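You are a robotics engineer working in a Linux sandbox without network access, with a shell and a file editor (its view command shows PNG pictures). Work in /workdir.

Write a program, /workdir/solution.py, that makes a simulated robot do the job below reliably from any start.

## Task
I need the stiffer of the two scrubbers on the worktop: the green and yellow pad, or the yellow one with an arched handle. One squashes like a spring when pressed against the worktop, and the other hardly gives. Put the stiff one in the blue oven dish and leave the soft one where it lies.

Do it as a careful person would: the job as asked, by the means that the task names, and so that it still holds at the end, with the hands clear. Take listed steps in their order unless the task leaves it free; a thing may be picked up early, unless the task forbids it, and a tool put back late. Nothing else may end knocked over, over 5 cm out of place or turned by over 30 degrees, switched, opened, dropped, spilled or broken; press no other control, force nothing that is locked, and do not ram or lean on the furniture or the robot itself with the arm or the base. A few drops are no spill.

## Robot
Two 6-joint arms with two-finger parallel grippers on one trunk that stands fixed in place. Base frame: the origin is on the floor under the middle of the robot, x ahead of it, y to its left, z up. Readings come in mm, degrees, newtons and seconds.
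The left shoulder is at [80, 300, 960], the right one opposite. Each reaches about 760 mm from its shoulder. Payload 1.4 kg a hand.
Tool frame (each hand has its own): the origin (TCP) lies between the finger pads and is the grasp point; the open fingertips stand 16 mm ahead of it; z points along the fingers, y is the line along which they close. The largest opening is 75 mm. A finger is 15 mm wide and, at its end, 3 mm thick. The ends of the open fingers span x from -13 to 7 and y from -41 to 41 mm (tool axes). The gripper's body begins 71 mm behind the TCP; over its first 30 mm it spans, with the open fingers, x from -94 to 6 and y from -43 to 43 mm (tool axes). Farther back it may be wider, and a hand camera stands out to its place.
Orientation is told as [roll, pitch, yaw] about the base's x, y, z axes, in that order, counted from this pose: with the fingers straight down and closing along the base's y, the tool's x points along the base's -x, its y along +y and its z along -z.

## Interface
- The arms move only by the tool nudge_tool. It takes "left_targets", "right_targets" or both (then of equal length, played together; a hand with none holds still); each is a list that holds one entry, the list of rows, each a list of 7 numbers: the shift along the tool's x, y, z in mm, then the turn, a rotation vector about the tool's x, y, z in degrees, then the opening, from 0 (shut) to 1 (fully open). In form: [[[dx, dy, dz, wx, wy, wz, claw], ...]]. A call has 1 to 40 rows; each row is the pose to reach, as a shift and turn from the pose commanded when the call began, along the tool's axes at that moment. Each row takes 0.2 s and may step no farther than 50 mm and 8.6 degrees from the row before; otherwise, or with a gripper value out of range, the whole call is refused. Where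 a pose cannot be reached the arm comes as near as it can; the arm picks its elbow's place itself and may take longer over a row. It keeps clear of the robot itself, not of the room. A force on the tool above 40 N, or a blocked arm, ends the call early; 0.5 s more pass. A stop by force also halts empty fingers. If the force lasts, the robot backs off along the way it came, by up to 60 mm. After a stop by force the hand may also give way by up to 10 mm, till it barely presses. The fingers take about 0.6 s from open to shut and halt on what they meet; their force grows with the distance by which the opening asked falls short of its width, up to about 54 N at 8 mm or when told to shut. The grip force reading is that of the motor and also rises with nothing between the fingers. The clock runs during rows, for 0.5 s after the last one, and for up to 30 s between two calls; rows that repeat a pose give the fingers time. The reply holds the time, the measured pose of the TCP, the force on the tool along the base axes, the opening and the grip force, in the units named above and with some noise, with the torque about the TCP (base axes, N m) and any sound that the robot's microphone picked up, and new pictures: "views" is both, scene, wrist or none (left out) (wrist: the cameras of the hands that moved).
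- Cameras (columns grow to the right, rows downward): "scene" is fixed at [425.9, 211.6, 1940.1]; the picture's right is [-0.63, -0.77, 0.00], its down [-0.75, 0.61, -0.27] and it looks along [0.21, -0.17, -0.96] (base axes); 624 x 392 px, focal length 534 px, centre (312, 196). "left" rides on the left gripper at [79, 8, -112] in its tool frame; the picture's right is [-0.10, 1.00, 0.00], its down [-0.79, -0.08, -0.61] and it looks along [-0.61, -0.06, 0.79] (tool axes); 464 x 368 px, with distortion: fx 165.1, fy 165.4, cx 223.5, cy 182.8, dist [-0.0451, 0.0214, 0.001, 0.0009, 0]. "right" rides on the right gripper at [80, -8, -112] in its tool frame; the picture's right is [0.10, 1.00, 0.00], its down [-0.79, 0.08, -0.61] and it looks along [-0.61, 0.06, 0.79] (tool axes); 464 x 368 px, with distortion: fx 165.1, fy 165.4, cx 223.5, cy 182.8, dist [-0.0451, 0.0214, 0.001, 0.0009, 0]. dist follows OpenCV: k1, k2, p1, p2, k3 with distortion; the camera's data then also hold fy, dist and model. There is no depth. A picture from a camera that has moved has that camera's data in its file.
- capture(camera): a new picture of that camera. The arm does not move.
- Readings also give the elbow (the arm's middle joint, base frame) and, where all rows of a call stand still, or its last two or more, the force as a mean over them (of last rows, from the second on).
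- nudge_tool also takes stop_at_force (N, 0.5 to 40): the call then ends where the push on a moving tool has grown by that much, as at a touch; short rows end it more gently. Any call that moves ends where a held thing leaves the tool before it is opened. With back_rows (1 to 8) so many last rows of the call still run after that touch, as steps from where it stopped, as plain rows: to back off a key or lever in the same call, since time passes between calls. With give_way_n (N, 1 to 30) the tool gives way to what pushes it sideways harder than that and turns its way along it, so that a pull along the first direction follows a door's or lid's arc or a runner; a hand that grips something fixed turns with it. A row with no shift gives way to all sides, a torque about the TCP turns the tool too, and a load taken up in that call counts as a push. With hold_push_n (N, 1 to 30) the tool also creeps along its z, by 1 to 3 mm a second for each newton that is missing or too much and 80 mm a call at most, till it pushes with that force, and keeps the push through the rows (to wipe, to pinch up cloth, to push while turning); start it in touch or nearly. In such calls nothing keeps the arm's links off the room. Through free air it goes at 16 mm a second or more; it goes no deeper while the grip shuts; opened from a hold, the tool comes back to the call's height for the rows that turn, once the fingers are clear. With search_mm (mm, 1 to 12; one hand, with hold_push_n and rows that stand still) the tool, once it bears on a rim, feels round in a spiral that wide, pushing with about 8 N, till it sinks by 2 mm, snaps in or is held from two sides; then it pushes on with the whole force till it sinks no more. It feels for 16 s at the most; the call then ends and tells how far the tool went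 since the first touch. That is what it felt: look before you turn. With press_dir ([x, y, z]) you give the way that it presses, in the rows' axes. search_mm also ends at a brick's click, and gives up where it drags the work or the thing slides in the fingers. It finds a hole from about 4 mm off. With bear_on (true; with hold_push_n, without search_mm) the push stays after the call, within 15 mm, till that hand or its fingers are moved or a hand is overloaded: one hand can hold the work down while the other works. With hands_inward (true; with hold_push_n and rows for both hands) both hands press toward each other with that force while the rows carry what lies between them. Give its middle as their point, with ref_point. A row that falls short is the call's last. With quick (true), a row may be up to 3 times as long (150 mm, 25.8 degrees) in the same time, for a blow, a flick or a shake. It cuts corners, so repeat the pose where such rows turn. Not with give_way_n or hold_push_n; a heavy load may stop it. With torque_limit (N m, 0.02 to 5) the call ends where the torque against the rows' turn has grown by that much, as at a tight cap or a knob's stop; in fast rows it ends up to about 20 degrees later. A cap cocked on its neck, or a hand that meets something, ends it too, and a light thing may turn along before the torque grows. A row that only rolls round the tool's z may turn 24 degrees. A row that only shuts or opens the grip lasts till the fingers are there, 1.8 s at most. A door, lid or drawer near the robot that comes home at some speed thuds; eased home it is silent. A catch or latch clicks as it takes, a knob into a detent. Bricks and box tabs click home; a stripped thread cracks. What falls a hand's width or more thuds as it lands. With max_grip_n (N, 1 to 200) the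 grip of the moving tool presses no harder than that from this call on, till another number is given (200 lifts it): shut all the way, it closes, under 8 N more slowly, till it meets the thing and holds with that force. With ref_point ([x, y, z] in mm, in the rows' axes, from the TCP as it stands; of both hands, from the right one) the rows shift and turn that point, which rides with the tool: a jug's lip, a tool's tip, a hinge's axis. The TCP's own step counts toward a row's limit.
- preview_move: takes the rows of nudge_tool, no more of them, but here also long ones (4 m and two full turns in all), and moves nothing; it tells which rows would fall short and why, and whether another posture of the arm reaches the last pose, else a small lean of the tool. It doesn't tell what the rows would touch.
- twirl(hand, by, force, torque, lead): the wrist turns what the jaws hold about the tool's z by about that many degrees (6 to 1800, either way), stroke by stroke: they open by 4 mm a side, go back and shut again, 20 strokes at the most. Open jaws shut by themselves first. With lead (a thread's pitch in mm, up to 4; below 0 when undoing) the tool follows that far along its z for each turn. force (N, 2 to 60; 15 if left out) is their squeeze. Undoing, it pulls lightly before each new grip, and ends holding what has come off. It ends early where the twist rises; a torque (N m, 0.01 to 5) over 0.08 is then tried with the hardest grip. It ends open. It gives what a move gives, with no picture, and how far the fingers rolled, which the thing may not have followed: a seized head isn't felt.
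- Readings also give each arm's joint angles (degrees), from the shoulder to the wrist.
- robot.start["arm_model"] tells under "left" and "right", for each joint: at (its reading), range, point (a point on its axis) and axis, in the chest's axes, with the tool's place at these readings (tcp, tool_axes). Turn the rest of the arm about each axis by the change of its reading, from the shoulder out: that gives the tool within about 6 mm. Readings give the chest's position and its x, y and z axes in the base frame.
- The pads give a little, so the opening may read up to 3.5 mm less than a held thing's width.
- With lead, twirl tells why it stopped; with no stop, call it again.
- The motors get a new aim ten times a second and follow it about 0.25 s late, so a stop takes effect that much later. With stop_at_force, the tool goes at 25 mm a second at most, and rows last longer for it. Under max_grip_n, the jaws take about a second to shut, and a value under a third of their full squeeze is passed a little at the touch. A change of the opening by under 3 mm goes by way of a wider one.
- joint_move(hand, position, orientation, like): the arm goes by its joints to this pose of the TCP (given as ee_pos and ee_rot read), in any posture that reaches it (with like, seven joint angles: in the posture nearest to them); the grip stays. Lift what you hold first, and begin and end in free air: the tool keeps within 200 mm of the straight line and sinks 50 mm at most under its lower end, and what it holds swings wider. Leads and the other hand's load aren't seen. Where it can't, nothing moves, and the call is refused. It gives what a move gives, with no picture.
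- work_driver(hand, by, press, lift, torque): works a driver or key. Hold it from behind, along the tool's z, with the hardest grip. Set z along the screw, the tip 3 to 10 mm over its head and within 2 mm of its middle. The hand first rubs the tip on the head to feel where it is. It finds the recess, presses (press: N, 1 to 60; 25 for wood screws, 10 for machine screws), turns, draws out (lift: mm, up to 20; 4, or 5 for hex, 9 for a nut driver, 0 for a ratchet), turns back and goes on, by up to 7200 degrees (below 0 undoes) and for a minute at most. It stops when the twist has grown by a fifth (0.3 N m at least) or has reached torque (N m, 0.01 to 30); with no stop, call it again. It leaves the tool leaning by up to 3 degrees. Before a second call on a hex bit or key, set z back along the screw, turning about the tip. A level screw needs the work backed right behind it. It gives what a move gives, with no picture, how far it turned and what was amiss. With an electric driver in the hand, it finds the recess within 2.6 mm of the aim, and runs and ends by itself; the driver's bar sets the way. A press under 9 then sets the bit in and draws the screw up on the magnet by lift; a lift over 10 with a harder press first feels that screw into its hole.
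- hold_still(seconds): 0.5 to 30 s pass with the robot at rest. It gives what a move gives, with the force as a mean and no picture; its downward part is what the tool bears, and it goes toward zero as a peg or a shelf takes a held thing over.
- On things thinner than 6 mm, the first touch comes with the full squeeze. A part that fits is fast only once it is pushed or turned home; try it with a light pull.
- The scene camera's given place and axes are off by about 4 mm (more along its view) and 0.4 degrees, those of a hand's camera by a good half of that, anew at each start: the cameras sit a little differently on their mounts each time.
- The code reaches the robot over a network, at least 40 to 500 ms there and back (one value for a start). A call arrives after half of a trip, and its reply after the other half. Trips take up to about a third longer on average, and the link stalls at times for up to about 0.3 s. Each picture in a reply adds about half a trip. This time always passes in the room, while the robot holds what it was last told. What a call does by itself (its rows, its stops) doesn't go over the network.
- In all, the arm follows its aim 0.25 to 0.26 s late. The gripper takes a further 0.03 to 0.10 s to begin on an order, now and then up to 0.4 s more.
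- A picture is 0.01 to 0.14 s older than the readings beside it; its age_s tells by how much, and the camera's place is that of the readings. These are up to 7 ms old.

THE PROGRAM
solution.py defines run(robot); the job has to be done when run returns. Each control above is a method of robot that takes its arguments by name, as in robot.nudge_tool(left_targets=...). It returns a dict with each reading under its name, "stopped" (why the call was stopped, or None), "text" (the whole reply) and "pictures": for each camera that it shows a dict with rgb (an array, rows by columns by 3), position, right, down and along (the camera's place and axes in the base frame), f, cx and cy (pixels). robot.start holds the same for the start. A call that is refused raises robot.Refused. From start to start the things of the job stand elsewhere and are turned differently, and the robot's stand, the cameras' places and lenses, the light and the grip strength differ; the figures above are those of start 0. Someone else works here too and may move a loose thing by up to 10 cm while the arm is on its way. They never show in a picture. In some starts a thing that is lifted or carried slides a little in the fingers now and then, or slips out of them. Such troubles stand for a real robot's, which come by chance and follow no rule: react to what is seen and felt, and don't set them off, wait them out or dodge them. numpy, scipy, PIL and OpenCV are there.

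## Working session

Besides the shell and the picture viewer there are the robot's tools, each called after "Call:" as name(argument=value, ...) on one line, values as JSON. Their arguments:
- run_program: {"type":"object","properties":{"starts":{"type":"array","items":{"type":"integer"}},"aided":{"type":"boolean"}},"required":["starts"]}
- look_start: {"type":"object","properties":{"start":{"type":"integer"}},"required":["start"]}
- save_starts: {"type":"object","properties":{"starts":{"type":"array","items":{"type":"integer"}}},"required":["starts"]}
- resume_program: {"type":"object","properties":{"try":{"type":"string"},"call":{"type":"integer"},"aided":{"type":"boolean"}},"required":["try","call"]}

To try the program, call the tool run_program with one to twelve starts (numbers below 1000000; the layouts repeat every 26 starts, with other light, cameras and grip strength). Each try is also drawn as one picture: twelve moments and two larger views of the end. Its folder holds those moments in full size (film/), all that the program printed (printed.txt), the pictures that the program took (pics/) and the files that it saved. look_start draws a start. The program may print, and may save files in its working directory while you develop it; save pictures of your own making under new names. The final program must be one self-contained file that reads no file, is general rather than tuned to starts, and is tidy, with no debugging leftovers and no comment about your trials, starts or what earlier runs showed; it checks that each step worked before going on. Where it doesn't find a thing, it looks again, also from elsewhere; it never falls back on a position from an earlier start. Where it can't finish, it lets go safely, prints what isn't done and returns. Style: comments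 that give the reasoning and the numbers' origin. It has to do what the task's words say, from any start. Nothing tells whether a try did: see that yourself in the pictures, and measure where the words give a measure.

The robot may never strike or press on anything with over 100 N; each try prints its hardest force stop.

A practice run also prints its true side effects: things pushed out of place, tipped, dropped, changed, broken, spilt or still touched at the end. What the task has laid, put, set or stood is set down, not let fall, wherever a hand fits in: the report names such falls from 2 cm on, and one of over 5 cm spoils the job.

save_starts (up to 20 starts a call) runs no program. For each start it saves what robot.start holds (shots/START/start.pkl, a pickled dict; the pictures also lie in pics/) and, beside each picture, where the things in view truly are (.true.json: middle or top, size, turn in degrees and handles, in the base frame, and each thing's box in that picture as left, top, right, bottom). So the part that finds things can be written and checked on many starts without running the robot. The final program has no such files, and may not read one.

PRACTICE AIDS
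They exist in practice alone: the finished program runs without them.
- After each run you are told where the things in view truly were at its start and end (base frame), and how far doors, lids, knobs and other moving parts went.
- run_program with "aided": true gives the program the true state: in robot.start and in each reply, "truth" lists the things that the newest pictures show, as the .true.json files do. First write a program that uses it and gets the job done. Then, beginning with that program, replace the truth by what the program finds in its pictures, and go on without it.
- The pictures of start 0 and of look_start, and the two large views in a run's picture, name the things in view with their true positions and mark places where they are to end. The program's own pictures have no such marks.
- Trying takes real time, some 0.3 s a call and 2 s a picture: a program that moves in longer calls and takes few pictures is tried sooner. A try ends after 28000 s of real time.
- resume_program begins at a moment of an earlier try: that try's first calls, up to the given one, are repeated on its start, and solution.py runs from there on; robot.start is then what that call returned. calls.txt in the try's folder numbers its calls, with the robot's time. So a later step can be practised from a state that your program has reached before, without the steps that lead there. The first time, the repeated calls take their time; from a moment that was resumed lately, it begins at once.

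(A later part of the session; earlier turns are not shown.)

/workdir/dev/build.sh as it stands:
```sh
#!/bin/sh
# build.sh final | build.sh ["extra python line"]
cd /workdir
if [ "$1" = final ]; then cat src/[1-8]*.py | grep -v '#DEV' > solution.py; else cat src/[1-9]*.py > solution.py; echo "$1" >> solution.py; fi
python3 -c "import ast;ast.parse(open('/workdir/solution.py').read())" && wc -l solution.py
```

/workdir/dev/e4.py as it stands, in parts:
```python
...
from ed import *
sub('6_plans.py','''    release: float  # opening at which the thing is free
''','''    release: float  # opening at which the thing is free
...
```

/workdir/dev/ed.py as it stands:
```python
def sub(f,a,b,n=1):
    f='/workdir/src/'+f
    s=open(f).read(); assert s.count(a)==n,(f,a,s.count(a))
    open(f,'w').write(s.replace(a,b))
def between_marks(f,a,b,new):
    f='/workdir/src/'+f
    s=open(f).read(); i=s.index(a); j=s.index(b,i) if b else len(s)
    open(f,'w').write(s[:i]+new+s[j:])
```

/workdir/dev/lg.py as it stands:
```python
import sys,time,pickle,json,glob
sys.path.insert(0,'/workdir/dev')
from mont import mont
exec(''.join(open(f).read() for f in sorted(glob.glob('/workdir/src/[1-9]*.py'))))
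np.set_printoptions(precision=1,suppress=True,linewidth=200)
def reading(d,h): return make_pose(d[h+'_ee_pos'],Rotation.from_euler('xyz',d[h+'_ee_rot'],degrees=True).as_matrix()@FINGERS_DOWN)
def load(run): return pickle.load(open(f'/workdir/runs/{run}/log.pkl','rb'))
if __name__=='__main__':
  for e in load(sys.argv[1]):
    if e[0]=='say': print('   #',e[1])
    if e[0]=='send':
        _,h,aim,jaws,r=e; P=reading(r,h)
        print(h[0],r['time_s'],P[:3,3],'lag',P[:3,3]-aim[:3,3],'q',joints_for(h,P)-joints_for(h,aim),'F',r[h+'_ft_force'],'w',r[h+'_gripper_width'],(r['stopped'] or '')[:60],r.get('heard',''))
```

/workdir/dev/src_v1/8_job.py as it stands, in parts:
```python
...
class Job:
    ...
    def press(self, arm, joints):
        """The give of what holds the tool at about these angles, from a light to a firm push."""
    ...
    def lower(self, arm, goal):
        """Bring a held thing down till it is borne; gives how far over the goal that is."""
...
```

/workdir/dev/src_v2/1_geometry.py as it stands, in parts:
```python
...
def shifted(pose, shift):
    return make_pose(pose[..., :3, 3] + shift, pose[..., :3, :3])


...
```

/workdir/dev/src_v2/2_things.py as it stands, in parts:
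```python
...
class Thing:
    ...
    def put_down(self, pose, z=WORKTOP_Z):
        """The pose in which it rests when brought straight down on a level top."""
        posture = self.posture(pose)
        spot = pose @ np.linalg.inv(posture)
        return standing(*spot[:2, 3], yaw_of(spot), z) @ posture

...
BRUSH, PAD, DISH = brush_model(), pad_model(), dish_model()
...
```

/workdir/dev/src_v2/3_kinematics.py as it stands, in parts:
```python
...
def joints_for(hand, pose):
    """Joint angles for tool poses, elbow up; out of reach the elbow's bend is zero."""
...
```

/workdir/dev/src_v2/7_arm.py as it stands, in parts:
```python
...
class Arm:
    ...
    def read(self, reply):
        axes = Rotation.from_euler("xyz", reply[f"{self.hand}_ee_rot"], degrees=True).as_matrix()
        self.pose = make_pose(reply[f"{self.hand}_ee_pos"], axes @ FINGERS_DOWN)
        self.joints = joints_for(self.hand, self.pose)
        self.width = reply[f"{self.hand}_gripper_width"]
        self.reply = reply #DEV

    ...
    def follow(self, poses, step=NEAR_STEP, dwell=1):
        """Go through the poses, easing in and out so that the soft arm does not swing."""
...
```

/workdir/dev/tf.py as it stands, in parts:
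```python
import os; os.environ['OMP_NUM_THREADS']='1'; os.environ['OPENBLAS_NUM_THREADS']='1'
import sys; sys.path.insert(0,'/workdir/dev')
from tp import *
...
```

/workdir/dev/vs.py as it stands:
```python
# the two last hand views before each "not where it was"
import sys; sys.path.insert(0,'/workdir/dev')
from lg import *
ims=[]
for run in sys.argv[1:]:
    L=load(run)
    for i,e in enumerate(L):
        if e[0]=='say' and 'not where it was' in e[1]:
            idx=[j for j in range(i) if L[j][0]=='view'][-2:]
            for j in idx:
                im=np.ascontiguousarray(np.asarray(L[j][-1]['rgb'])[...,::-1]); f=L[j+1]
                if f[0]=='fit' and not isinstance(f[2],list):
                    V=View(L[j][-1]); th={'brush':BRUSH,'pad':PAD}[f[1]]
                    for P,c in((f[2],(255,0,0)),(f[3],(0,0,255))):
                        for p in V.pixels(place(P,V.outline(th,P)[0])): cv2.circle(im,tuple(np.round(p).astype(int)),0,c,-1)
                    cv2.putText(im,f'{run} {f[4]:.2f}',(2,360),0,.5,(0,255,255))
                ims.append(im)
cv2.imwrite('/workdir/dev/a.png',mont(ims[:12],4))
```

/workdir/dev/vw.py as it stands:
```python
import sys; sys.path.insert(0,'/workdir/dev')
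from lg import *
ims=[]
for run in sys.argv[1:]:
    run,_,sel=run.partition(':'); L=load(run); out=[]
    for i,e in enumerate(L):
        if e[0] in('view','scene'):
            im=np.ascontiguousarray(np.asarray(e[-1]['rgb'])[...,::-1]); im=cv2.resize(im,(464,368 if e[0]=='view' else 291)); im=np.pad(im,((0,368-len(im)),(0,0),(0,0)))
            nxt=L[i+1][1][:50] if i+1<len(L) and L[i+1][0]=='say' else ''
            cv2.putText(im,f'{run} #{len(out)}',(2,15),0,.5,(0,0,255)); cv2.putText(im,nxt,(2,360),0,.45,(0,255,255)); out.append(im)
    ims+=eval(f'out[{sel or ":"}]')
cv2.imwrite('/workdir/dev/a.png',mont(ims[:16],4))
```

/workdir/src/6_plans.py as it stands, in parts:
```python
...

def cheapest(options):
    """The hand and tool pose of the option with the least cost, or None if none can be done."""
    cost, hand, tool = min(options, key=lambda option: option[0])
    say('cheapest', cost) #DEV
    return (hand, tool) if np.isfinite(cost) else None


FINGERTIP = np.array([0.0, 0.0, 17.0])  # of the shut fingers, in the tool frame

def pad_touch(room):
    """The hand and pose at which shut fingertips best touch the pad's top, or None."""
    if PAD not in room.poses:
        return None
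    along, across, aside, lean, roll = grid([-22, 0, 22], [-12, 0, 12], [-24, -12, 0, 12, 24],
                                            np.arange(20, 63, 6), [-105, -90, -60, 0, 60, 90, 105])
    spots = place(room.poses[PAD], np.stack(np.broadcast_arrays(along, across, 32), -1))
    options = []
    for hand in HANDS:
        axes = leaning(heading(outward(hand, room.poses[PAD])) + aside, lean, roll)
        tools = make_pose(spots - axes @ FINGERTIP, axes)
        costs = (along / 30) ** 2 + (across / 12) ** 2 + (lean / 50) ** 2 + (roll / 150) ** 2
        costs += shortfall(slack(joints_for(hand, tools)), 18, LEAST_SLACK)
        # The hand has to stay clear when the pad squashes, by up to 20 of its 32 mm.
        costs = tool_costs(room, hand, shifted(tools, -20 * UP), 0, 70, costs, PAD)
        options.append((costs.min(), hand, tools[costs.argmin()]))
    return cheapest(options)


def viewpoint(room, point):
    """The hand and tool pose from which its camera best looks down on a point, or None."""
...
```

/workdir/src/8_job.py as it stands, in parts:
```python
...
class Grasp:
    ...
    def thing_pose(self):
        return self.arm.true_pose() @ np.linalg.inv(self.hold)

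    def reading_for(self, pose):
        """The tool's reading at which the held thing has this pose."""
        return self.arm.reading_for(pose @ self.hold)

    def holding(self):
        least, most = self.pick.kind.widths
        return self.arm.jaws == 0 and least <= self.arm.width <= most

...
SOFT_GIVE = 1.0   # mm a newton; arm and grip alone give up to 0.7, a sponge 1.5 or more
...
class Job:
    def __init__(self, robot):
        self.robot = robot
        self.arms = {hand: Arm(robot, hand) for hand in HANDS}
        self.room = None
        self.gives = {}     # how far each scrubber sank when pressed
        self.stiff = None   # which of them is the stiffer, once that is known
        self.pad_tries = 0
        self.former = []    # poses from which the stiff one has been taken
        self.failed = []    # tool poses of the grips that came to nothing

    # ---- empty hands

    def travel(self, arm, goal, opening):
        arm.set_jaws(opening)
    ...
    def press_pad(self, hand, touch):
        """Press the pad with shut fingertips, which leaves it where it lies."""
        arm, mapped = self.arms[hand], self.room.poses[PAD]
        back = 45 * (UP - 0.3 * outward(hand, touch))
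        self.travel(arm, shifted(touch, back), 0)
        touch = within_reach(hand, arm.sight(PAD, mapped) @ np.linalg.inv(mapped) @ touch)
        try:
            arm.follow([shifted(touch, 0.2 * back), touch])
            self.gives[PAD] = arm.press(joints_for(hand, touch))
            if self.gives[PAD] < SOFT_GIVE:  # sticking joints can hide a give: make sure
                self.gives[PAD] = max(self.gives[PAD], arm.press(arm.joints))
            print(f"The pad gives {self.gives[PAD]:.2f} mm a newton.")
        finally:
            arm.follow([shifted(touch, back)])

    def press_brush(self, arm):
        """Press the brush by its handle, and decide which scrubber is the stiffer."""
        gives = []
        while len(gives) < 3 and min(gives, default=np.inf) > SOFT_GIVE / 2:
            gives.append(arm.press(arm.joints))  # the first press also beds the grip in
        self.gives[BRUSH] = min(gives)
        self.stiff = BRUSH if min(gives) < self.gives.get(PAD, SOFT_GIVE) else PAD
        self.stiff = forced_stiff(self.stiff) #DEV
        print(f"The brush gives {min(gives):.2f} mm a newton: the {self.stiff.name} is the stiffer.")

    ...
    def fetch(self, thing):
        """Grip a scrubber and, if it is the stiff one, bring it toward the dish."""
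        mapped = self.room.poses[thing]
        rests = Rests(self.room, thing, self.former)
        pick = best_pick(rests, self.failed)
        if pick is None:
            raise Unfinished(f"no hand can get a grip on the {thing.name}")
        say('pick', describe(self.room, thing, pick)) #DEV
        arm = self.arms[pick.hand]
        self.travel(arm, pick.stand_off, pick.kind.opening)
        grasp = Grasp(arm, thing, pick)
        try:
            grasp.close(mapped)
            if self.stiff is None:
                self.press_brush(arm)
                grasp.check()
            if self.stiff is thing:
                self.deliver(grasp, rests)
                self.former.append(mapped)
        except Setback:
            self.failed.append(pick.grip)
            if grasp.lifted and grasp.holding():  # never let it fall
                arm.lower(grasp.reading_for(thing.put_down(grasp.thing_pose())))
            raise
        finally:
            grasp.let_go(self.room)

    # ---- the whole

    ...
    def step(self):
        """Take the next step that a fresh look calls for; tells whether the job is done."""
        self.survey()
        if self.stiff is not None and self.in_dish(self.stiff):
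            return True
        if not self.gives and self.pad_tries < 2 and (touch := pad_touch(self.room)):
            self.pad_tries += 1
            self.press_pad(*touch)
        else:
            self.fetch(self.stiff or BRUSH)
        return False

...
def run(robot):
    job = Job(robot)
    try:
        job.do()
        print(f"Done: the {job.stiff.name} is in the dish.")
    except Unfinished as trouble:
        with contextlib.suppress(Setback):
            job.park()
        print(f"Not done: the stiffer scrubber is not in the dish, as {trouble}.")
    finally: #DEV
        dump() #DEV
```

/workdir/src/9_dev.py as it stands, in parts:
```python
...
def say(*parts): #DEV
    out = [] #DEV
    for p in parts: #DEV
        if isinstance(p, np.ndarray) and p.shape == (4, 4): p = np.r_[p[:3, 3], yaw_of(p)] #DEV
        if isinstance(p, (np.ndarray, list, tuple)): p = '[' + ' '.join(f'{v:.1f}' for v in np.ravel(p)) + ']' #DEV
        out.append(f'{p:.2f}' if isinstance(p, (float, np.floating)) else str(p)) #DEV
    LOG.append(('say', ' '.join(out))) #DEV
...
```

View /workdir/runs/021_start38/film.png

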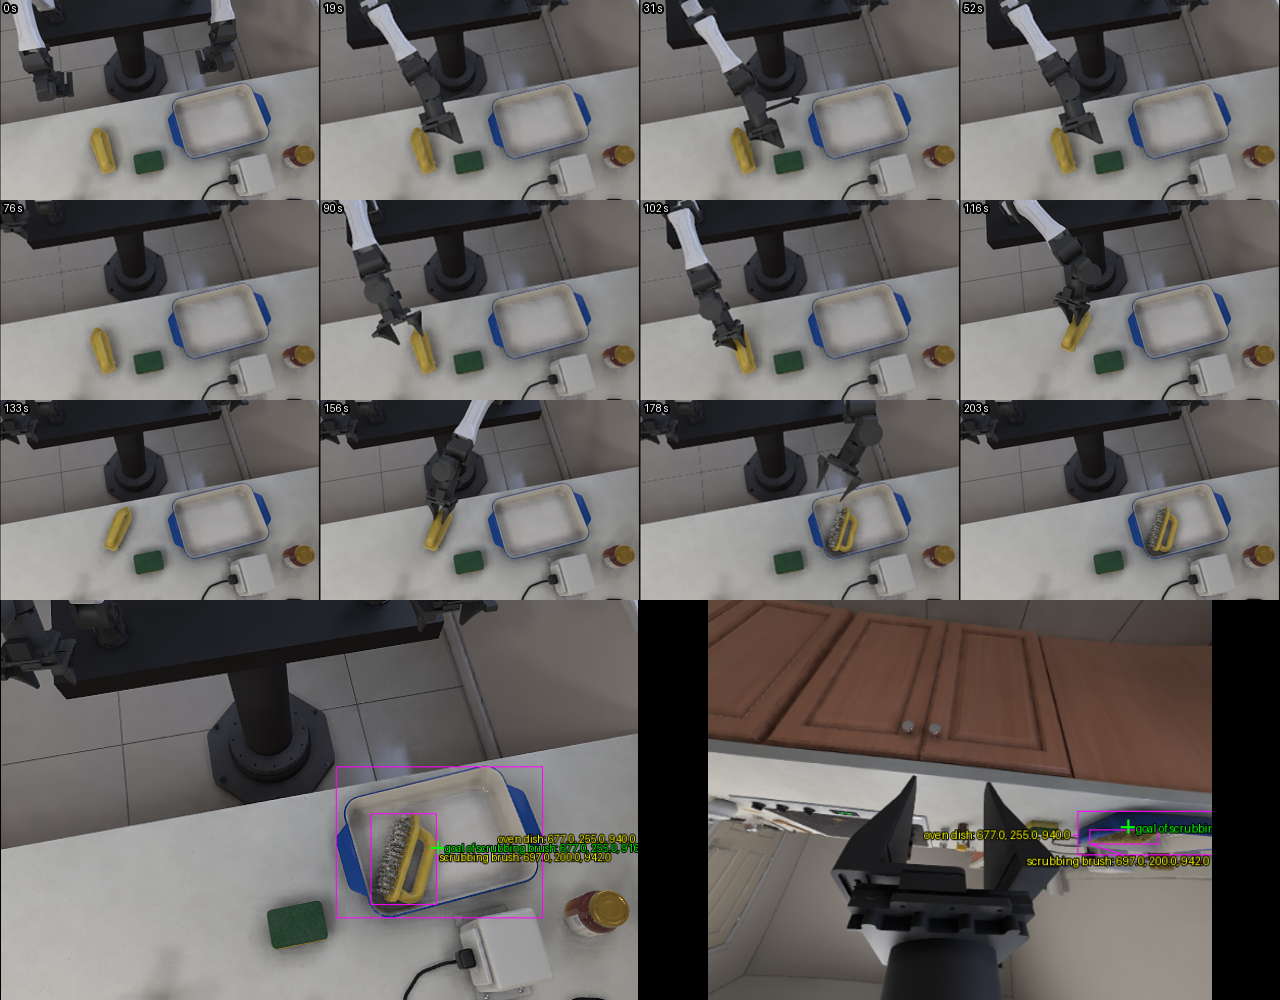

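```bash
cd /workdir && python3 - <<'EOF'
import sys; sys.path.insert(0,'/workdir/dev')
from ed import *
between_marks('6_plans.py','def cheapest(options):','FINGERTIP =','''def cheapest(options, most=np.inf):
    """The hand and tool pose of the option with the least cost, or None if even that is too much."""
    cost, hand, tool = min(options, key=lambda option: option[0])
    say('cheapest', cost) #DEV
    return (hand, tool) if cost < most else None


''')
sub('6_plans.py','''        options.append((costs.min(), hand, tools[costs.argmin()]))
    return cheapest(options)


def viewpoint''','''        options.append((costs.min(), hand, tools[costs.argmin()]))
    return cheapest(options, most=8)  # pressing one scrubber can settle it, so no risk is worth taking


def viewpoint''')
sub('8_job.py','''        self.gives[BRUSH] = min(gives)
        self.stiff = BRUSH if min(gives) < self.gives.get(PAD, SOFT_GIVE) else PAD
''','''        # Just one is soft, so a brush that hardly gives settles it: a fingertip may miss the pad.
        self.stiff = BRUSH if min(gives) < max(self.pad_give or 0, SOFT_GIVE) else PAD
''')
between_marks('8_job.py','''            self.gives[PAD] = arm.press(joints_for''','''        finally:
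            arm.follow([shifted(touch, back)])''','''            give = arm.press(joints_for(hand, touch))
            if give < SOFT_GIVE:  # sticking joints can hide a give: make sure
                give = max(give, arm.press(arm.joints))
            self.pad_give = give
            print(f"The pad gives {give:.2f} mm a newton.")
''')
sub('8_job.py','''        self.gives = {}     # how far each scrubber sank when pressed
        self.stiff = None   # which of them is the stiffer, once that is known
        self.pad_tries = 0
        self.former = []    # poses from which the stiff one has been taken
        self.failed = []    # tool poses of the grips that came to nothing
''','''        self.pad_tries = 0
        self.pad_give = None  # how far the pad sank when pressed
        self.stiff = None     # the stiffer scrubber, once that is known
        self.former = []      # poses from which it has been taken
        self.failed = []      # tool poses of the grips that came to nothing
        self.fell = False     # whether it last left a hand by slipping out
''')
sub('8_job.py','''        if not self.gives and self.pad_tries < 2 and (touch := pad_touch(self.room)):
''','''        unpressed = self.stiff is None and self.pad_give is None
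        if unpressed and self.pad_tries < 2 and (touch := pad_touch(self.room)):
''')
sub('8_job.py','''                self.former.append(mapped)
        except Setback:
            self.failed.append(pick.grip)
            if grasp.lifted and grasp.holding():  # never let it fall
                arm.lower(grasp.reading_for(thing.put_down(grasp.thing_pose())))
            raise
        finally:
''','''                self.former.append(mapped)
        except Setback:
            self.failed.append(pick.grip)
            if grasp.lifted and grasp.holding():  # never let it fall
                arm.lower(grasp.reading_for(thing.put_down(grasp.thing_pose())))
            raise
        finally:
            if grasp.lifted:
                self.fell = not grasp.holding()
''')
sub('8_job.py','''        print(f"Done: the {job.stiff.name} is in the dish.")
''','''        if job.fell:
            print(f"The {job.stiff.name} is in the dish, but it slipped and fell in: it was not set down.")
        else:
            print(f"Done: the {job.stiff.name} is in the dish.")
''')
EOF
grep -n "gives" src/8_job.py; for m in brush dish pad; do python3 dev/tf.py $m 2; done
```

```text
212:            print(f"The pad gives {give:.2f} mm a newton.")
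218:        gives = []
219:        while len(gives) < 3 and min(gives, default=np.inf) > SOFT_GIVE / 2:
220:            gives.append(arm.press(arm.joints))  # the first press also beds the grip in
221:        # Just one is soft, so a brush that hardly gives settles it: a fingertip may miss the pad.
222:        self.stiff = BRUSH if min(gives) < max(self.pad_give or 0, SOFT_GIVE) else PAD
224:        print(f"The brush gives {min(gives):.2f} mm a newton: the {self.stiff.name} is the stiffer.")
52 of 52
52 of 52
52 of 52
```

```bash
cd /workdir && grep -n "most=8\|self.fell\|job.fell\|pad_give" src/*.py | cut -c1-120; dev/build.sh final && python3 -m pyflakes solution.py 2>&1 | head; awk 'length>110' solution.py | wc -l; awk 'length>104 {print FNR": "length}' solution.py | tr '\n' ' '; grep -n "DEV\|FORCE\|say(\|LOG\|open(" solution.py; rm -rf dev/src_v2; cp -r src dev/src_v2; cp solution.py dev/solution_v2.py; dev/build.sh
```

```text
src/6_plans.py:319:    return cheapest(options, most=8)  # pressing one scrubber can settle it, so no risk is worth taki
src/8_job.py:107:        self.pad_give = None  # how far the pad sank when pressed
src/8_job.py:111:        self.fell = False     # whether it last left a hand by slipping out
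src/8_job.py:211:            self.pad_give = give
src/8_job.py:222:        self.stiff = BRUSH if min(gives) < max(self.pad_give or 0, SOFT_GIVE) else PAD
src/8_job.py:270:                self.fell = not grasp.holding()
src/8_job.py:286:        unpressed = self.stiff is None and self.pad_give is None
src/8_job.py:309:        if job.fell:
1497 solution.py
python3.13: No module named pyflakes
2
168: 105 558: 108 560: 111 567: 110 749: 108 813: 110 827: 105 844: 106 853: 107 857: 107 873: 108 878: 106 962: 113 1015: 106 1491: 107 1565 solution.py
```

Call:
run_program(starts=[104,105,106,107,108,109,110,111,112,113,114,115])

```text
start 104: the program ran to its end; ended at 117 s after 61 calls; force stops 0; side effects: none; picture: runs/022_start104/film.png
truly, at the start (base frame, mm): scrubbing brush middle [690.0, -169.0, 952.0], turned 64.0 degrees; baking dish top [727.0, 324.0, 916.0], turned 91.0 degrees; oven dish middle [727.0, 324.0, 940.0], turned 91.0 degrees
truly, at the end (base frame, mm): scrubbing brush middle [729.0, 306.0, 958.0], turned 41.0 degrees; baking dish top [727.0, 324.0, 916.0], turned 91.0 degrees; oven dish middle [727.0, 324.0, 940.0], turned 91.0 degrees
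truly, parts that move: blender rotor turns from 0 (shut) to 360 (open) degrees: 0 at the start, 0 to 0 on the way, 0 at the end; front right burner knob turns from 0 (shut) to 245 (open) degrees: 230 at the start, 230 to 230 on the way, 230 at the end; dial turns from 0 (shut) to 355 (open) degrees: 0 at the start, 0 to 0 on the way, 0 at the end
The brush gives 0.39 mm a newton: the brush is the stiffer.
Done: the brush is in the dish.

start 105: the program ran to its end; ended at 126 s after 61 calls; force stops 0; side effects: none; picture: runs/022_start105/film.png
truly, at the start (base frame, mm): scrubbing brush middle [688.0, -212.0, 952.0], turned 146.0 degrees; baking dish top [668.0, 253.0, 916.0], turned 110.0 degrees; oven dish middle [668.0, 253.0, 940.0], turned 110.0 degrees; pantry cupboard left door middle [544.0, -189.0, 483.0], turned to 0.0 degrees (shut 0.0, open 100.0)
truly, at the end (base frame, mm): scrubbing brush middle [638.0, 286.0, 958.0], turned 148.0 degrees; baking dish top [668.0, 253.0, 916.0], turned 110.0 degrees; oven dish middle [668.0, 253.0, 940.0], turned 110.0 degrees
truly, parts that move: pantry cupboard left door turns from 0 (shut) to 100 (open) degrees: 0 at the start, 0 to 0 on the way, 0 at the end; front right burner knob turns from 0 (shut) to 245 (open) degrees: 230 at the start, 230 to 230 on the way, 230 at the end; blender rotor turns from 0 (shut) to 360 (open) degrees: 0 at the start, 0 to 0 on the way, 0 at the end; back right burner knob turns from 0 (shut) to 245 (open) degrees: 0 at the start, 0 to 0 on the way, 0 at the end
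The brush gives 0.40 mm a newton: the brush is the stiffer.
Looking again: the right arm stopped in row 19 (right hand): the held thing left the tool; the commanded pose is now the measured one.
Done: the brush is in the dish.

start 106: the program ran to its end; ended at 87 s after 37 calls; force stops 0; side effects: none; picture: runs/022_start106/film.png
truly, at the start (base frame, mm): scrubbing brush middle [617.0, -31.0, 952.0], turned 141.0 degrees; baking dish top [635.0, 285.0, 916.0], turned -77.0 degrees; oven dish middle [635.0, 285.0, 940.0], turned -77.0 degrees; pantry cupboard left door middle [544.0, -239.0, 483.0], turned to 0.0 degrees (shut 0.0, open 100.0)
truly, at the end (base frame, mm): scrubbing brush middle [635.0, 265.0, 958.0], turned 127.0 degrees; baking dish top [635.0, 285.0, 916.0], turned -77.0 degrees; oven dish middle [635.0, 285.0, 940.0], turned -77.0 degrees
truly, parts that move: pantry cupboard left door turns from 0 (shut) to 100 (open) degrees: 0 at the start, 0 to 0 on the way, 0 at the end; blender rotor turns from 0 (shut) to 360 (open) degrees: 0 at the start, 0 to 0 on the way, 0 at the end
Looking again: the brush is not where it was.
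The brush gives 0.35 mm a newton: the brush is the stiffer.
Done: the brush is in the dish.

start 107: the program ran to its end; ended at 181 s after 73 calls; force stops 0; side effects: none; picture: runs/022_start107/film.png
truly, at the start (base frame, mm): scrubbing brush middle [684.0, -153.0, 952.0], turned 81.0 degrees; baking dish top [641.0, 349.0, 916.0], turned 80.0 degrees; oven dish middle [641.0, 349.0, 940.0], turned 80.0 degrees; pantry cupboard left door middle [544.0, -189.0, 483.0], turned to 0.0 degrees (shut 0.0, open 100.0)
truly, at the end (base frame, mm): scrubbing brush middle [627.0, 335.0, 958.0], turned 56.0 degrees; baking dish top [641.0, 349.0, 916.0], turned 80.0 degrees; oven dish middle [641.0, 349.0, 940.0], turned 80.0 degrees
truly, parts that move: pantry cupboard left door turns from 0 (shut) to 100 (open) degrees: 0 at the start, 0 to 0 on the way, 0 at the end; blender rotor turns from 0 (shut) to 360 (open) degrees: 0 at the start, 0 to 0 on the way, 0 at the end; front right burner knob turns from 0 (shut) to 245 (open) degrees: 230 at the start, 230 to 230 on the way, 230 at the end; dial turns from 0 (shut) to 355 (open) degrees: 0 at the start, 0 to 0 on the way, 0 at the end
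The pad gives 2.93 mm a newton.
The brush gives 0.49 mm a newton: the brush is the stiffer.
Done: the brush is in the dish.

start 108: the program ran to its end; ended at 131 s after 67 calls; force stops 0; side effects: none; picture: runs/022_start108/film.png
truly, at the start (base frame, mm): scrubbing brush middle [632.0, -235.0, 952.0], turned -130.0 degrees; baking dish top [663.0, 205.0, 916.0], turned -82.0 degrees; oven dish middle [663.0, 205.0, 940.0], turned -82.0 degrees; pantry cupboard left door middle [544.0, -289.0, 483.0], turned to 0.0 degrees (shut 0.0, open 100.0)
truly, at the end (base frame, mm): scrubbing brush middle [645.0, 239.0, 958.0], turned 137.0 degrees; baking dish top [663.0, 205.0, 916.0], turned -82.0 degrees; oven dish middle [663.0, 205.0, 940.0], turned -82.0 degrees
truly, parts that move: pantry cupboard left door turns from 0 (shut) to 100 (open) degrees: 0 at the start, 0 to 0 on the way, 0 at the end; blender rotor turns from 0 (shut) to 360 (open) degrees: 0 at the start, 0 to 0 on the way, 0 at the end; front right burner knob turns from 0 (shut) to 245 (open) degrees: 230 at the start, 230 to 230 on the way, 230 at the end; dial turns from 0 (shut) to 355 (open) degrees: 0 at the start, 0 to 0 on the way, 0 at the end
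The brush gives 0.57 mm a newton: the brush is the stiffer.
Done: the brush is in the dish.

start 109: the program ran to its end; ended at 102 s after 45 calls; force stops 0; side effects: none; picture: runs/022_start109/film.png
truly, at the start (base frame, mm): scrubbing brush middle [565.0, -376.0, 952.0], turned 146.0 degrees; baking dish top [571.0, 117.0, 916.0], turned -84.0 degrees; oven dish middle [571.0, 117.0, 940.0], turned -84.0 degrees
truly, at the end (base frame, mm): scrubbing brush middle [562.0, 68.0, 958.0], turned -121.0 degrees; oven dish middle [571.0, 117.0, 940.0], turned -84.0 degrees
truly, parts that move: blender rotor turns from 0 (shut) to 360 (open) degrees: 0 at the start, 0 to 0 on the way, 0 at the end; front right burner knob turns from 0 (shut) to 245 (open) degrees: 230 at the start, 230 to 230 on the way, 230 at the end; back right burner knob turns from 0 (shut) to 245 (open) degrees: 0 at the start, 0 to 0 on the way, 0 at the end
The pad gives 2.56 mm a newton.
The brush gives 0.30 mm a newton: the brush is the stiffer.
Done: the brush is in the dish.

start 110: the program ran to its end; ended at 150 s after 68 calls; force stops 0; side effects: none; picture: runs/022_start110/film.png
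truly, at the start (base frame, mm): scrubbing brush middle [643.0, -116.0, 952.0], turned -97.0 degrees; baking dish top [587.0, 219.0, 916.0], turned -95.0 degrees; oven dish middle [587.0, 219.0, 940.0], turned -95.0 degrees; pantry cupboard left door middle [494.0, -239.0, 483.0], turned to 0.0 degrees (shut 0.0, open 100.0); spice jar middle [815.0, -280.0, 960.0], turned 110.0 degrees; sponge middle [755.0, -70.0, 926.0]; lid middle [815.0, -280.0, 1004.0], turned 110.0 degrees
truly, at the end (base frame, mm): scrubbing brush middle [573.0, 176.0, 958.0], turned -131.0 degrees; baking dish top [587.0, 219.0, 916.0], turned -95.0 degrees; oven dish middle [587.0, 219.0, 940.0], turned -95.0 degrees
truly, parts that move: pantry cupboard left door turns from 0 (shut) to 100 (open) degrees: 0 at the start, 0 to 0 on the way, 0 at the end; blender rotor turns from 0 (shut) to 360 (open) degrees: 0 at the start, 0 to 0 on the way, 0 at the end; front right burner knob turns from 0 (shut) to 245 (open) degrees: 230 at the start, 230 to 230 on the way, 230 at the end
Looking again: the brush is not where it was.
Looking again: the brush is not where it was.
The brush gives 0.51 mm a newton: the brush is the stiffer.
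Done: the brush is in the dish.

start 111: the program ran to its end; ended at 117 s after 48 calls; force stops 0; side effects: none; picture: runs/022_start111/film.png
truly, at the start (base frame, mm): scrubbing brush middle [530.0, -308.0, 952.0], turned -94.0 degrees; baking dish top [619.0, 129.0, 916.0], turned 82.0 degrees; oven dish middle [619.0, 129.0, 940.0], turned 82.0 degrees; honey jar middle [800.0, 480.0, 958.0], turned 90.0 degrees; blender plug middle [830.0, 247.0, 978.0], turned 0.0 degrees
truly, at the end (base frame, mm): scrubbing brush middle [606.0, 82.0, 958.0], turned -133.0 degrees; oven dish middle [619.0, 129.0, 940.0], turned 82.0 degrees
truly, parts that move: blender rotor turns from 0 (shut) to 360 (open) degrees: 0 at the start, 0 to 0 on the way, 0 at the end
The pad gives 2.55 mm a newton.
The brush gives 0.45 mm a newton: the brush is the stiffer.
Done: the brush is in the dish.

start 112: the program ran to its end; ended at 173 s after 83 calls; force stops 0; side effects: none; picture: runs/022_start112/film.png
truly, at the start (base frame, mm): scrubbing brush middle [591.0, -131.0, 952.0], turned -133.0 degrees; baking dish top [685.0, 197.0, 916.0], turned -99.0 degrees; oven dish middle [685.0, 197.0, 940.0], turned -99.0 degrees; sponge middle [770.0, -108.0, 926.0]; pantry cupboard left door middle [544.0, -239.0, 483.0], turned to 0.0 degrees (shut 0.0, open 100.0)
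truly, at the end (base frame, mm): scrubbing brush middle [692.0, 152.0, 958.0], turned -150.0 degrees; baking dish top [685.0, 197.0, 916.0], turned -99.0 degrees; oven dish middle [685.0, 197.0, 940.0], turned -99.0 degrees
truly, parts that move: pantry cupboard left door turns from 0 (shut) to 100 (open) degrees: 0 at the start, 0 to 0 on the way, 0 at the end; blender rotor turns from 0 (shut) to 360 (open) degrees: 0 at the start, 0 to 0 on the way, 0 at the end; front right burner knob turns from 0 (shut) to 245 (open) degrees: 230 at the start, 230 to 230 on the way, 230 at the end
The pad gives 2.80 mm a newton.
The brush gives 0.45 mm a newton: the brush is the stiffer.
Done: the brush is in the dish.

start 113: the program ran to its end; ended at 148 s after 58 calls; force stops 0; side effects: none; picture: runs/022_start113/film.png
truly, at the start (base frame, mm): scrubbing brush middle [706.0, -375.0, 952.0], turned -169.0 degrees; baking dish top [658.0, 146.0, 916.0], turned 73.0 degrees; oven dish middle [658.0, 146.0, 940.0], turned 73.0 degrees; sponge middle [721.0, -120.0, 926.0]; pantry cupboard left door middle [544.0, -289.0, 483.0], turned to 0.0 degrees (shut 0.0, open 100.0)
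truly, at the end (base frame, mm): scrubbing brush middle [646.0, 98.0, 958.0], turned -144.0 degrees; oven dish middle [658.0, 146.0, 940.0], turned 73.0 degrees
truly, parts that move: pantry cupboard left door turns from 0 (shut) to 100 (open) degrees: 0 at the start, 0 to 0 on the way, 0 at the end; blender rotor turns from 0 (shut) to 360 (open) degrees: 0 at the start, 0 to 0 on the way, 0 at the end; front right burner knob turns from 0 (shut) to 245 (open) degrees: 230 at the start, 230 to 230 on the way, 230 at the end; back right burner knob turns from 0 (shut) to 245 (open) degrees: 0 at the start, 0 to 0 on the way, 0 at the end
The pad gives 2.78 mm a newton.
Looking again: the brush is not where it was.
The brush gives 0.52 mm a newton: the brush is the stiffer.
Done: the brush is in the dish.

start 114: the program ran to its end; ended at 135 s after 50 calls; force stops 0; side effects: none; picture: runs/022_start114/film.png
truly, at the start (base frame, mm): scrubbing brush middle [591.0, -39.0, 952.0], turned 10.0 degrees; baking dish top [660.0, 391.0, 916.0], turned 90.0 degrees; oven dish middle [660.0, 391.0, 940.0], turned 90.0 degrees; sponge middle [770.0, 131.0, 926.0]; pantry cupboard left door middle [544.0, -189.0, 483.0], turned to 0.0 degrees (shut 0.0, open 100.0)
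truly, at the end (base frame, mm): scrubbing brush middle [658.0, 358.0, 958.0], turned 52.0 degrees; baking dish top [660.0, 391.0, 916.0], turned 90.0 degrees; oven dish middle [660.0, 391.0, 940.0], turned 90.0 degrees
truly, parts that move: pantry cupboard left door turns from 0 (shut) to 100 (open) degrees: 0 at the start, 0 to 0 on the way, 0 at the end; blender rotor turns from 0 (shut) to 360 (open) degrees: 0 at the start, 0 to 0 on the way, 0 at the end; dial turns from 0 (shut) to 355 (open) degrees: 0 at the start, 0 to 0 on the way, 0 at the end
The pad gives 3.40 mm a newton.
The brush gives 0.47 mm a newton: the brush is the stiffer.
Done: the brush is in the dish.

start 115: the program ran to its end; ended at 172 s after 71 calls; force stops 0; side effects: none; picture: runs/022_start115/film.png
truly, at the start (base frame, mm): scrubbing brush middle [602.0, -241.0, 952.0], turned -174.0 degrees; baking dish top [655.0, 163.0, 916.0], turned -80.0 degrees; oven dish middle [655.0, 163.0, 940.0], turned -80.0 degrees; sponge middle [770.0, -154.0, 926.0]; pantry cupboard left door middle [544.0, -289.0, 483.0], turned to 0.0 degrees (shut 0.0, open 100.0)
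truly, at the end (base frame, mm): scrubbing brush middle [634.0, 204.0, 958.0], turned 135.0 degrees; baking dish top [655.0, 163.0, 916.0], turned -80.0 degrees; oven dish middle [655.0, 163.0, 940.0], turned -80.0 degrees
truly, parts that move: pantry cupboard left door turns from 0 (shut) to 100 (open) degrees: 0 at the start, 0 to 0 on the way, 0 at the end; blender rotor turns from 0 (shut) to 360 (open) degrees: 0 at the start, 0 to 0 on the way, 0 at the end; front right burner knob turns from 0 (shut) to 245 (open) degrees: 230 at the start, 230 to 230 on the way, 230 at the end; dial turns from 0 (shut) to 355 (open) degrees: 0 at the start, 0 to 0 on the way, 0 at the end
The pad gives 2.08 mm a newton.
The brush gives 0.36 mm a newton: the brush is the stiffer.
Done: the brush is in the dish.
```

```bash
cd /workdir; for s in 106 110 113; do echo == $s; grep "survey brush\|SETBACK\|^pick" runs/022_start$s/say.txt | cut -c1-80; grep -B1 SETBACK runs/022_start$s/say.txt | grep sight | cut -c1-110; done; cat > dev/mv.py <<'EOF'
# how far pad and dish moved between first and last survey; lowest matches; lowering
import sys,glob,re,numpy as np
for f in sorted(sum((glob.glob(f'/workdir/runs/{a}*/say.txt') for a in sys.argv[1:]),[])):
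    T=open(f).read(); out=[]
    for n in('pad','dish'):
        v=np.array([[float(x) for x in m] for m in re.findall(rf'survey {n} (\S+) \[(\S+) (\S+) \S+ (\S+)\]',T)])
        out.append(f"{n} {np.hypot(*(v[-1,1:3]-v[0,1:3])):.0f}mm {(v[-1,3]-v[0,3]+90)%180-90:.0f}deg m{v[:,0].min():.2f}")
    s=[float(x) for x in re.findall(r'sight brush (\S+)',T)]
    print(f.split('/')[-2],*out,f'sight>={min(s):.2f}','tip',max(map(float,re.findall(r'^shut \S+ (\S+)',T,re.M))),'low',*re.findall(r'lowered \[\S+ \S+ (\S+)\]',T))
EOF
python3 dev/mv.py 022 016
```

```text
== 106
survey brush 0.98 [610.8 -31.3 910.0 141.3]
pick l c1.5 s18 t-52 b0 w0 z73 r0
SETBACK the brush is not where it was
survey brush 0.98 [623.6 48.1 910.0 146.2]
pick l c1.9 s6 t-45 b-20 w0 z73 r0
survey brush 0.98 [628.1 263.9 910.0 126.9]
sight brush 0.22 [633.0 -31.6 951.2 125.8] [-17.5 -13.6 41.2] [-10.0 2.8 -15.3]
== 110
survey brush 0.97 [640.4 -114.5 910.0 -96.4]
pick r c3.2 s28 t-64 b10 w-14 z73 r0
SETBACK the brush is not where it was
survey brush 0.98 [662.7 -172.2 910.0 -97.5]
pick r c7.7 s-42 t-58 b20 w-14 z73 r0
SETBACK the brush is not where it was
survey brush 0.98 [651.0 -162.8 910.0 -116.9]
pick r c2.7 s28 t-64 b0 w0 z73 r0
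survey brush 0.97 [570.5 173.8 910.0 -131.3]
sight brush 0.46 [691.1 -128.2 914.3 -105.6] [7.9 52.0 4.3] [6.4 -7.3 -8.7]
sight brush 0.45 [673.2 -165.1 914.2 -130.6] [-2.2 4.1 -1.5] [1.0 -1.8 -19.2]
== 113
survey brush 0.99 [708.3 -377.3 910.0 -169.1]
survey brush 0.99 [708.2 -377.3 910.0 -169.1]
pick r c3.5 s42 t-64 b0 w0 z66 r0
SETBACK the brush is not where it was
survey brush 0.99 [693.3 -427.9 910.0 -169.6]
pick r c3.2 s42 t-64 b0 w0 z66 r0
survey brush 0.98 [650.8 99.8 910.0 -143.5]
sight brush 0.62 [715.5 -430.4 920.0 -172.4] [2.9 53.6 10.0] [6.3 5.6 -3.6]
016_start17 pad 0mm 0deg m0.99 dish 0mm 0deg m0.86 sight>=0.77 tip 5.28 low -2.4 -1.8
016_start20 pad 1mm -0deg m0.99 dish 0mm 0deg m0.92 sight>=0.81 tip 3.16 low 2.6 -2.6
016_start23 pad 0mm 0deg m0.99 dish 0mm 0deg m0.94 sight>=0.75 tip 4.9 low 6.1
016_start24 pad 0mm 0deg m0.98 dish 0mm -0deg m0.88 sight>=0.77 tip 1.16 low -0.7 -6.0
016_start28 pad 1mm 1deg m0.82 dish 0mm -0deg m0.93 sight>=0.83 tip 0.13 low -2.8
016_start29 pad 1mm 1deg m0.93 dish 3mm -2deg m0.92 sight>=0.42 tip 1.66 low -3.2 0.4
016_start36 pad 0mm 0deg m0.99 dish 0mm 0deg m0.89 sight>=0.83 tip 0.61 low -5.0
016_start37 pad 2mm 2deg m0.92 dish 0mm 0deg m0.96 sight>=0.67 tip 0.76 low 2.7
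016_start40 pad 6mm -9deg m0.98 dish 0mm 0deg m0.86 sight>=0.78 tip 1.8 low 14.1 -2.2
016_start47 pad 1mm 1deg m0.76 dish 0mm 0deg m0.91 sight>=0.86 tip 0.39 low 1.0
016_start51 pad 2mm -2deg m0.93 dish 0mm 0deg m0.89 sight>=0.78 tip 0.64 low -3.3 -5.7
022_start104 pad 0mm 0deg m0.98 dish 0mm 0deg m0.87 sight>=0.80 tip 1.68 low 1.3 -2.3
022_start105 pad 0mm 0deg m0.91 dish 0mm 0deg m0.95 sight>=0.79 tip 0.41 low -3.9
022_start106 pad 0mm -0deg m0.90 dish 0mm 0deg m0.94 sight>=0.22 tip 0.41 low -5.8
022_start107 pad 1mm 1deg m0.95 dish 0mm 0deg m0.95 sight>=0.82 tip 2.54 low 4.1 -3.4
022_start108 pad 0mm 0deg m0.93 dish 0mm 0deg m0.95 sight>=0.73 tip 0.94 low -1.2 -4.5
022_start109 pad 1mm 0deg m0.95 dish 0mm 0deg m0.94 sight>=0.84 tip 0.51 low 2.4
022_start110 pad 0mm 0deg m1.00 dish 0mm 0deg m0.88 sight>=0.45 tip 1.56 low 4.2
022_start111 pad 1mm 0deg m0.76 dish 0mm -0deg m0.90 sight>=0.84 tip 4.07 low 3.2
022_start112 pad 1mm -1deg m0.85 dish 0mm 0deg m0.97 sight>=0.80 tip 1.42 low 5.1 0.7
022_start113 pad 1mm -1deg m0.88 dish 0mm -0deg m0.91 sight>=0.62 tip 0.66 low 4.4
022_start114 pad 1mm 0deg m0.86 dish 0mm -0deg m0.93 sight>=0.84 tip 0.69 low -3.9
022_start115 pad 0mm 1deg m0.97 dish 0mm 0deg m0.93 sight>=0.75 tip 1.74 low -4.0 -2.0
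```

```bash
cd /workdir && sed -n 9,18p runs/022_start110/say.txt | cut -c1-120; grep -v "dish\|cheap\|^press\|before" runs/016_start40/say.txt | cut -c1-130 | head -30; python3 dev/vs.py 022_start110; cp dev/a.png dev/b.png; python3 dev/vw.py 016_start40:0:16
```

```text
survey pad 1.00 [750.4 -68.9 910.0 90.3]
survey brush 0.98 [662.7 -172.2 910.0 -97.5]
cheapest inf
pick r c7.7 s-42 t-58 b20 w-14 z73 r0
sight brush 0.92 [677.5 -171.1 917.6 -97.7] [-3.1 14.6 7.6] [4.4 -3.1 -0.1]
sight brush 0.98 [677.0 -170.2 916.4 -97.5] [-0.8 -0.7 -1.1] [-0.5 0.7 0.1]
sight brush 0.96 [675.4 -169.9 914.1 -97.3] [-0.2 -1.9 -2.2] [-0.7 -0.8 0.3]
before shut [-0.5 -1.8 0.1] [0.7 -1.2 -0.1]
sight brush 0.45 [673.2 -165.1 914.2 -130.6] [-2.2 4.1 -1.5] [1.0 -1.8 -19.2]
SETBACK the brush is not where it was
survey pad 0.99 [719.2 -70.9 910.0 89.6]
survey brush 0.95 [572.1 -276.2 910.0 88.9]
sight pad 0.99 [721.4 -69.1 927.5 88.6] [1.8 -2.2 17.5] [-3.1 1.1 -0.9]
survey pad 0.99 [719.0 -71.0 910.0 89.3]
survey brush 0.95 [572.2 -276.2 910.0 88.9]
pick r c7.3 s6 t64 b-10 w-14
sight brush 0.80 [585.6 -275.0 904.3 92.5] [1.4 -13.4 -5.7] [-3.3 1.4 3.7]
sight brush 0.79 [586.0 -296.3 907.1 74.2] [-21.3 0.4 2.3] [3.9 -0.2 -18.3]
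sight brush 0.89 [578.5 -279.6 911.2 89.3] [14.0 11.8 4.2] [-2.7 0.5 15.1]
sight brush 0.89 [577.5 -282.5 907.1 75.6] [-4.8 -0.6 -4.6] [-0.6 2.5 0.2]
shut 25.80 1.80
sight brush 0.89 [576.8 -283.7 907.0 75.3] [-0.2 -0.2 0.2] [0.1 0.1 -0.1]
others pad 0.99 0.06 0.13
route [562.8 -264.0 939.9 75.2] [609.1 -93.6 940.0 39.1] [609.1 -93.6 990.0 39.1] [619.0 8.4 990.0 15.0] [640.0 20.0 910.0 15.0]
sight brush 0.87 [574.9 -283.8 933.3 74.1] [-0.5 -1.0 -0.8] [-0.3 0.7 -1.0]
sight brush 0.88 [626.1 -113.2 933.6 39.7] [0.9 -0.3 0.7] [-0.8 -0.6 0.4]
sight brush 0.91 [621.8 -112.0 983.3 40.0] [0.1 1.8 0.4] [0.8 -0.4 1.0]
sight brush 0.95 [633.9 -10.8 986.3 14.9] [0.5 -0.1 0.4] [-0.5 -0.2 0.0]
others pad 0.80 0.04 0.19
lowered [0.3 1.9 14.1] 46.16
survey pad 0.98 [719.8 -76.3 910.0 80.5]
survey brush 0.91 [660.0 -6.0 910.0 15.1]
pick l c2.9 s-42 t64 b-10 w0
sight brush 0.87 [659.8 -1.0 910.9 16.1] [1.1 4.9 0.9] [2.6 -0.1 1.0]
sight brush 0.90 [659.3 -2.3 911.0 16.0] [-0.9 -1.1 0.2] [0.3 0.6 -0.2]
sight brush 0.89 [662.4 -2.0 910.6 16.7] [3.1 -0.6 -0.4] [-0.4 -0.1 0.8]
sight brush 0.78 [662.1 -1.4 910.9 17.0] [0.3 0.6 2.3] [0.1 0.0 0.4]
shut 26.00 0.36
others pad 0.98 0.30 0.11
route [639.2 8.2 994.5 17.0] [639.2 242.0 996.0 52.1] [639.2 242.0 916.0 52.1]
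```

View /workdir/dev/b.png

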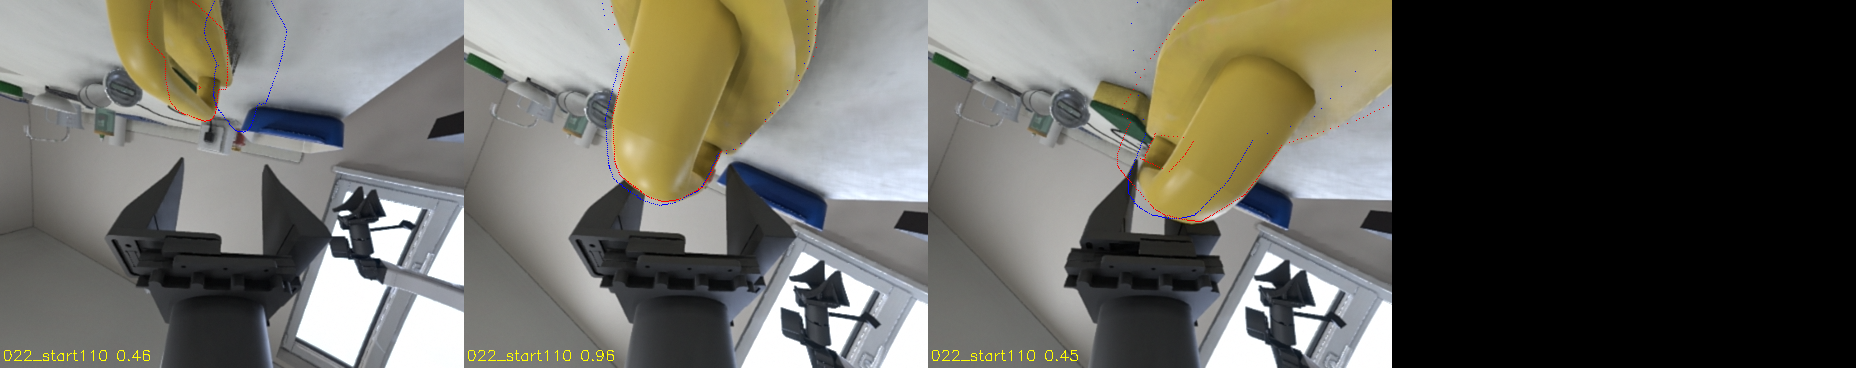

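```bash
cd /workdir && cat > dev/pe.py <<'EOF'
# placement error (planned rest against next survey) and odd fits before shutting
import sys,glob,re,numpy as np
errs=[]
for f in sorted(sum((glob.glob(f'/workdir/runs/{a}*/say.txt') for a in sys.argv[1:]),[])):
    run=f.split('/')[-2]; rest=None; pre=False; n=0; low=False
    for l in open(f):
        v=[np.array(x.split(),float) for x in re.findall(r'\[([^\]]*)\]',l)]
        if l.startswith('pick'): pre=True; n=0; pk=l[5:].strip()
        if l.startswith('before'): pre=False
        if l.startswith('sight brush') and pre:
            n+=1
            if np.linalg.norm(v[2])>(9 if n==1 else 6) and float(l.split()[2])>.62: print(run,pk,n,l[12:].strip())
        if l.startswith('route'): rest=v[-1]; low=False
        if l.startswith('lowered'): low=True
        if l.startswith('SETBACK'): rest=None
        if l.startswith('survey brush') and rest is not None and low:
            if float(l.split()[2])>.8: errs.append((np.hypot(*(v[0][:2]-rest[:2])),run))
            rest=None
e=np.array([x[0] for x in errs]); print(len(e),np.percentile(e,[50,75,90,100]).round(),[(round(a),b) for a,b in sorted(errs)[-6:]])
EOF
python3 dev/pe.py 015 016 017 019 020 021 022
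```

```text
016_start17 r c8.0 s-24 t64 b0 w-14 3 0.78 [657.6 -167.0 908.0 69.2] [6.0 -14.2 6.7] [-4.9 -5.0 -7.7]
016_start40 r c7.3 s6 t64 b-10 w-14 2 0.79 [586.0 -296.3 907.1 74.2] [-21.3 0.4 2.3] [3.9 -0.2 -18.3]
016_start40 r c7.3 s6 t64 b-10 w-14 3 0.89 [578.5 -279.6 911.2 89.3] [14.0 11.8 4.2] [-2.7 0.5 15.1]
019_start62 l c1.6 s-24 t45 b-20 w0 1 0.83 [642.5 -106.0 927.2 12.9] [46.2 -77.7 17.2] [-9.5 -0.6 2.7]
020_start35 l c7.5 s20 t-58 b90 w-12 z14 r18 3 0.81 [657.2 -95.2 977.4 -170.0] [-4.8 -13.0 2.6] [-3.8 -3.6 12.7]
020_start63 r c11.8 s6 t-45 b80 w-22 z74 r0 3 0.88 [672.0 -17.7 949.2 -159.1] [1.7 2.9 -5.9] [6.1 -1.4 1.0]
021_start35 r c5.2 s20 t-64 b90 w0 z14 r0 1 0.72 [686.6 -68.5 986.1 -159.7] [-26.2 -11.4 -18.2] [3.5 -6.4 9.5]
021_start35 r c5.4 s20 t-64 b90 w12 z14 r0 1 0.64 [681.3 -69.4 985.2 -158.0] [-19.5 -12.6 -18.4] [2.9 -8.1 8.3]
51 [ 6. 10. 13. 33.] [(13, '016_start51'), (13, '022_start108'), (13, '021_start39'), (13, '021_start26'), (15, '022_start112'), (33, '016_start40')]
```

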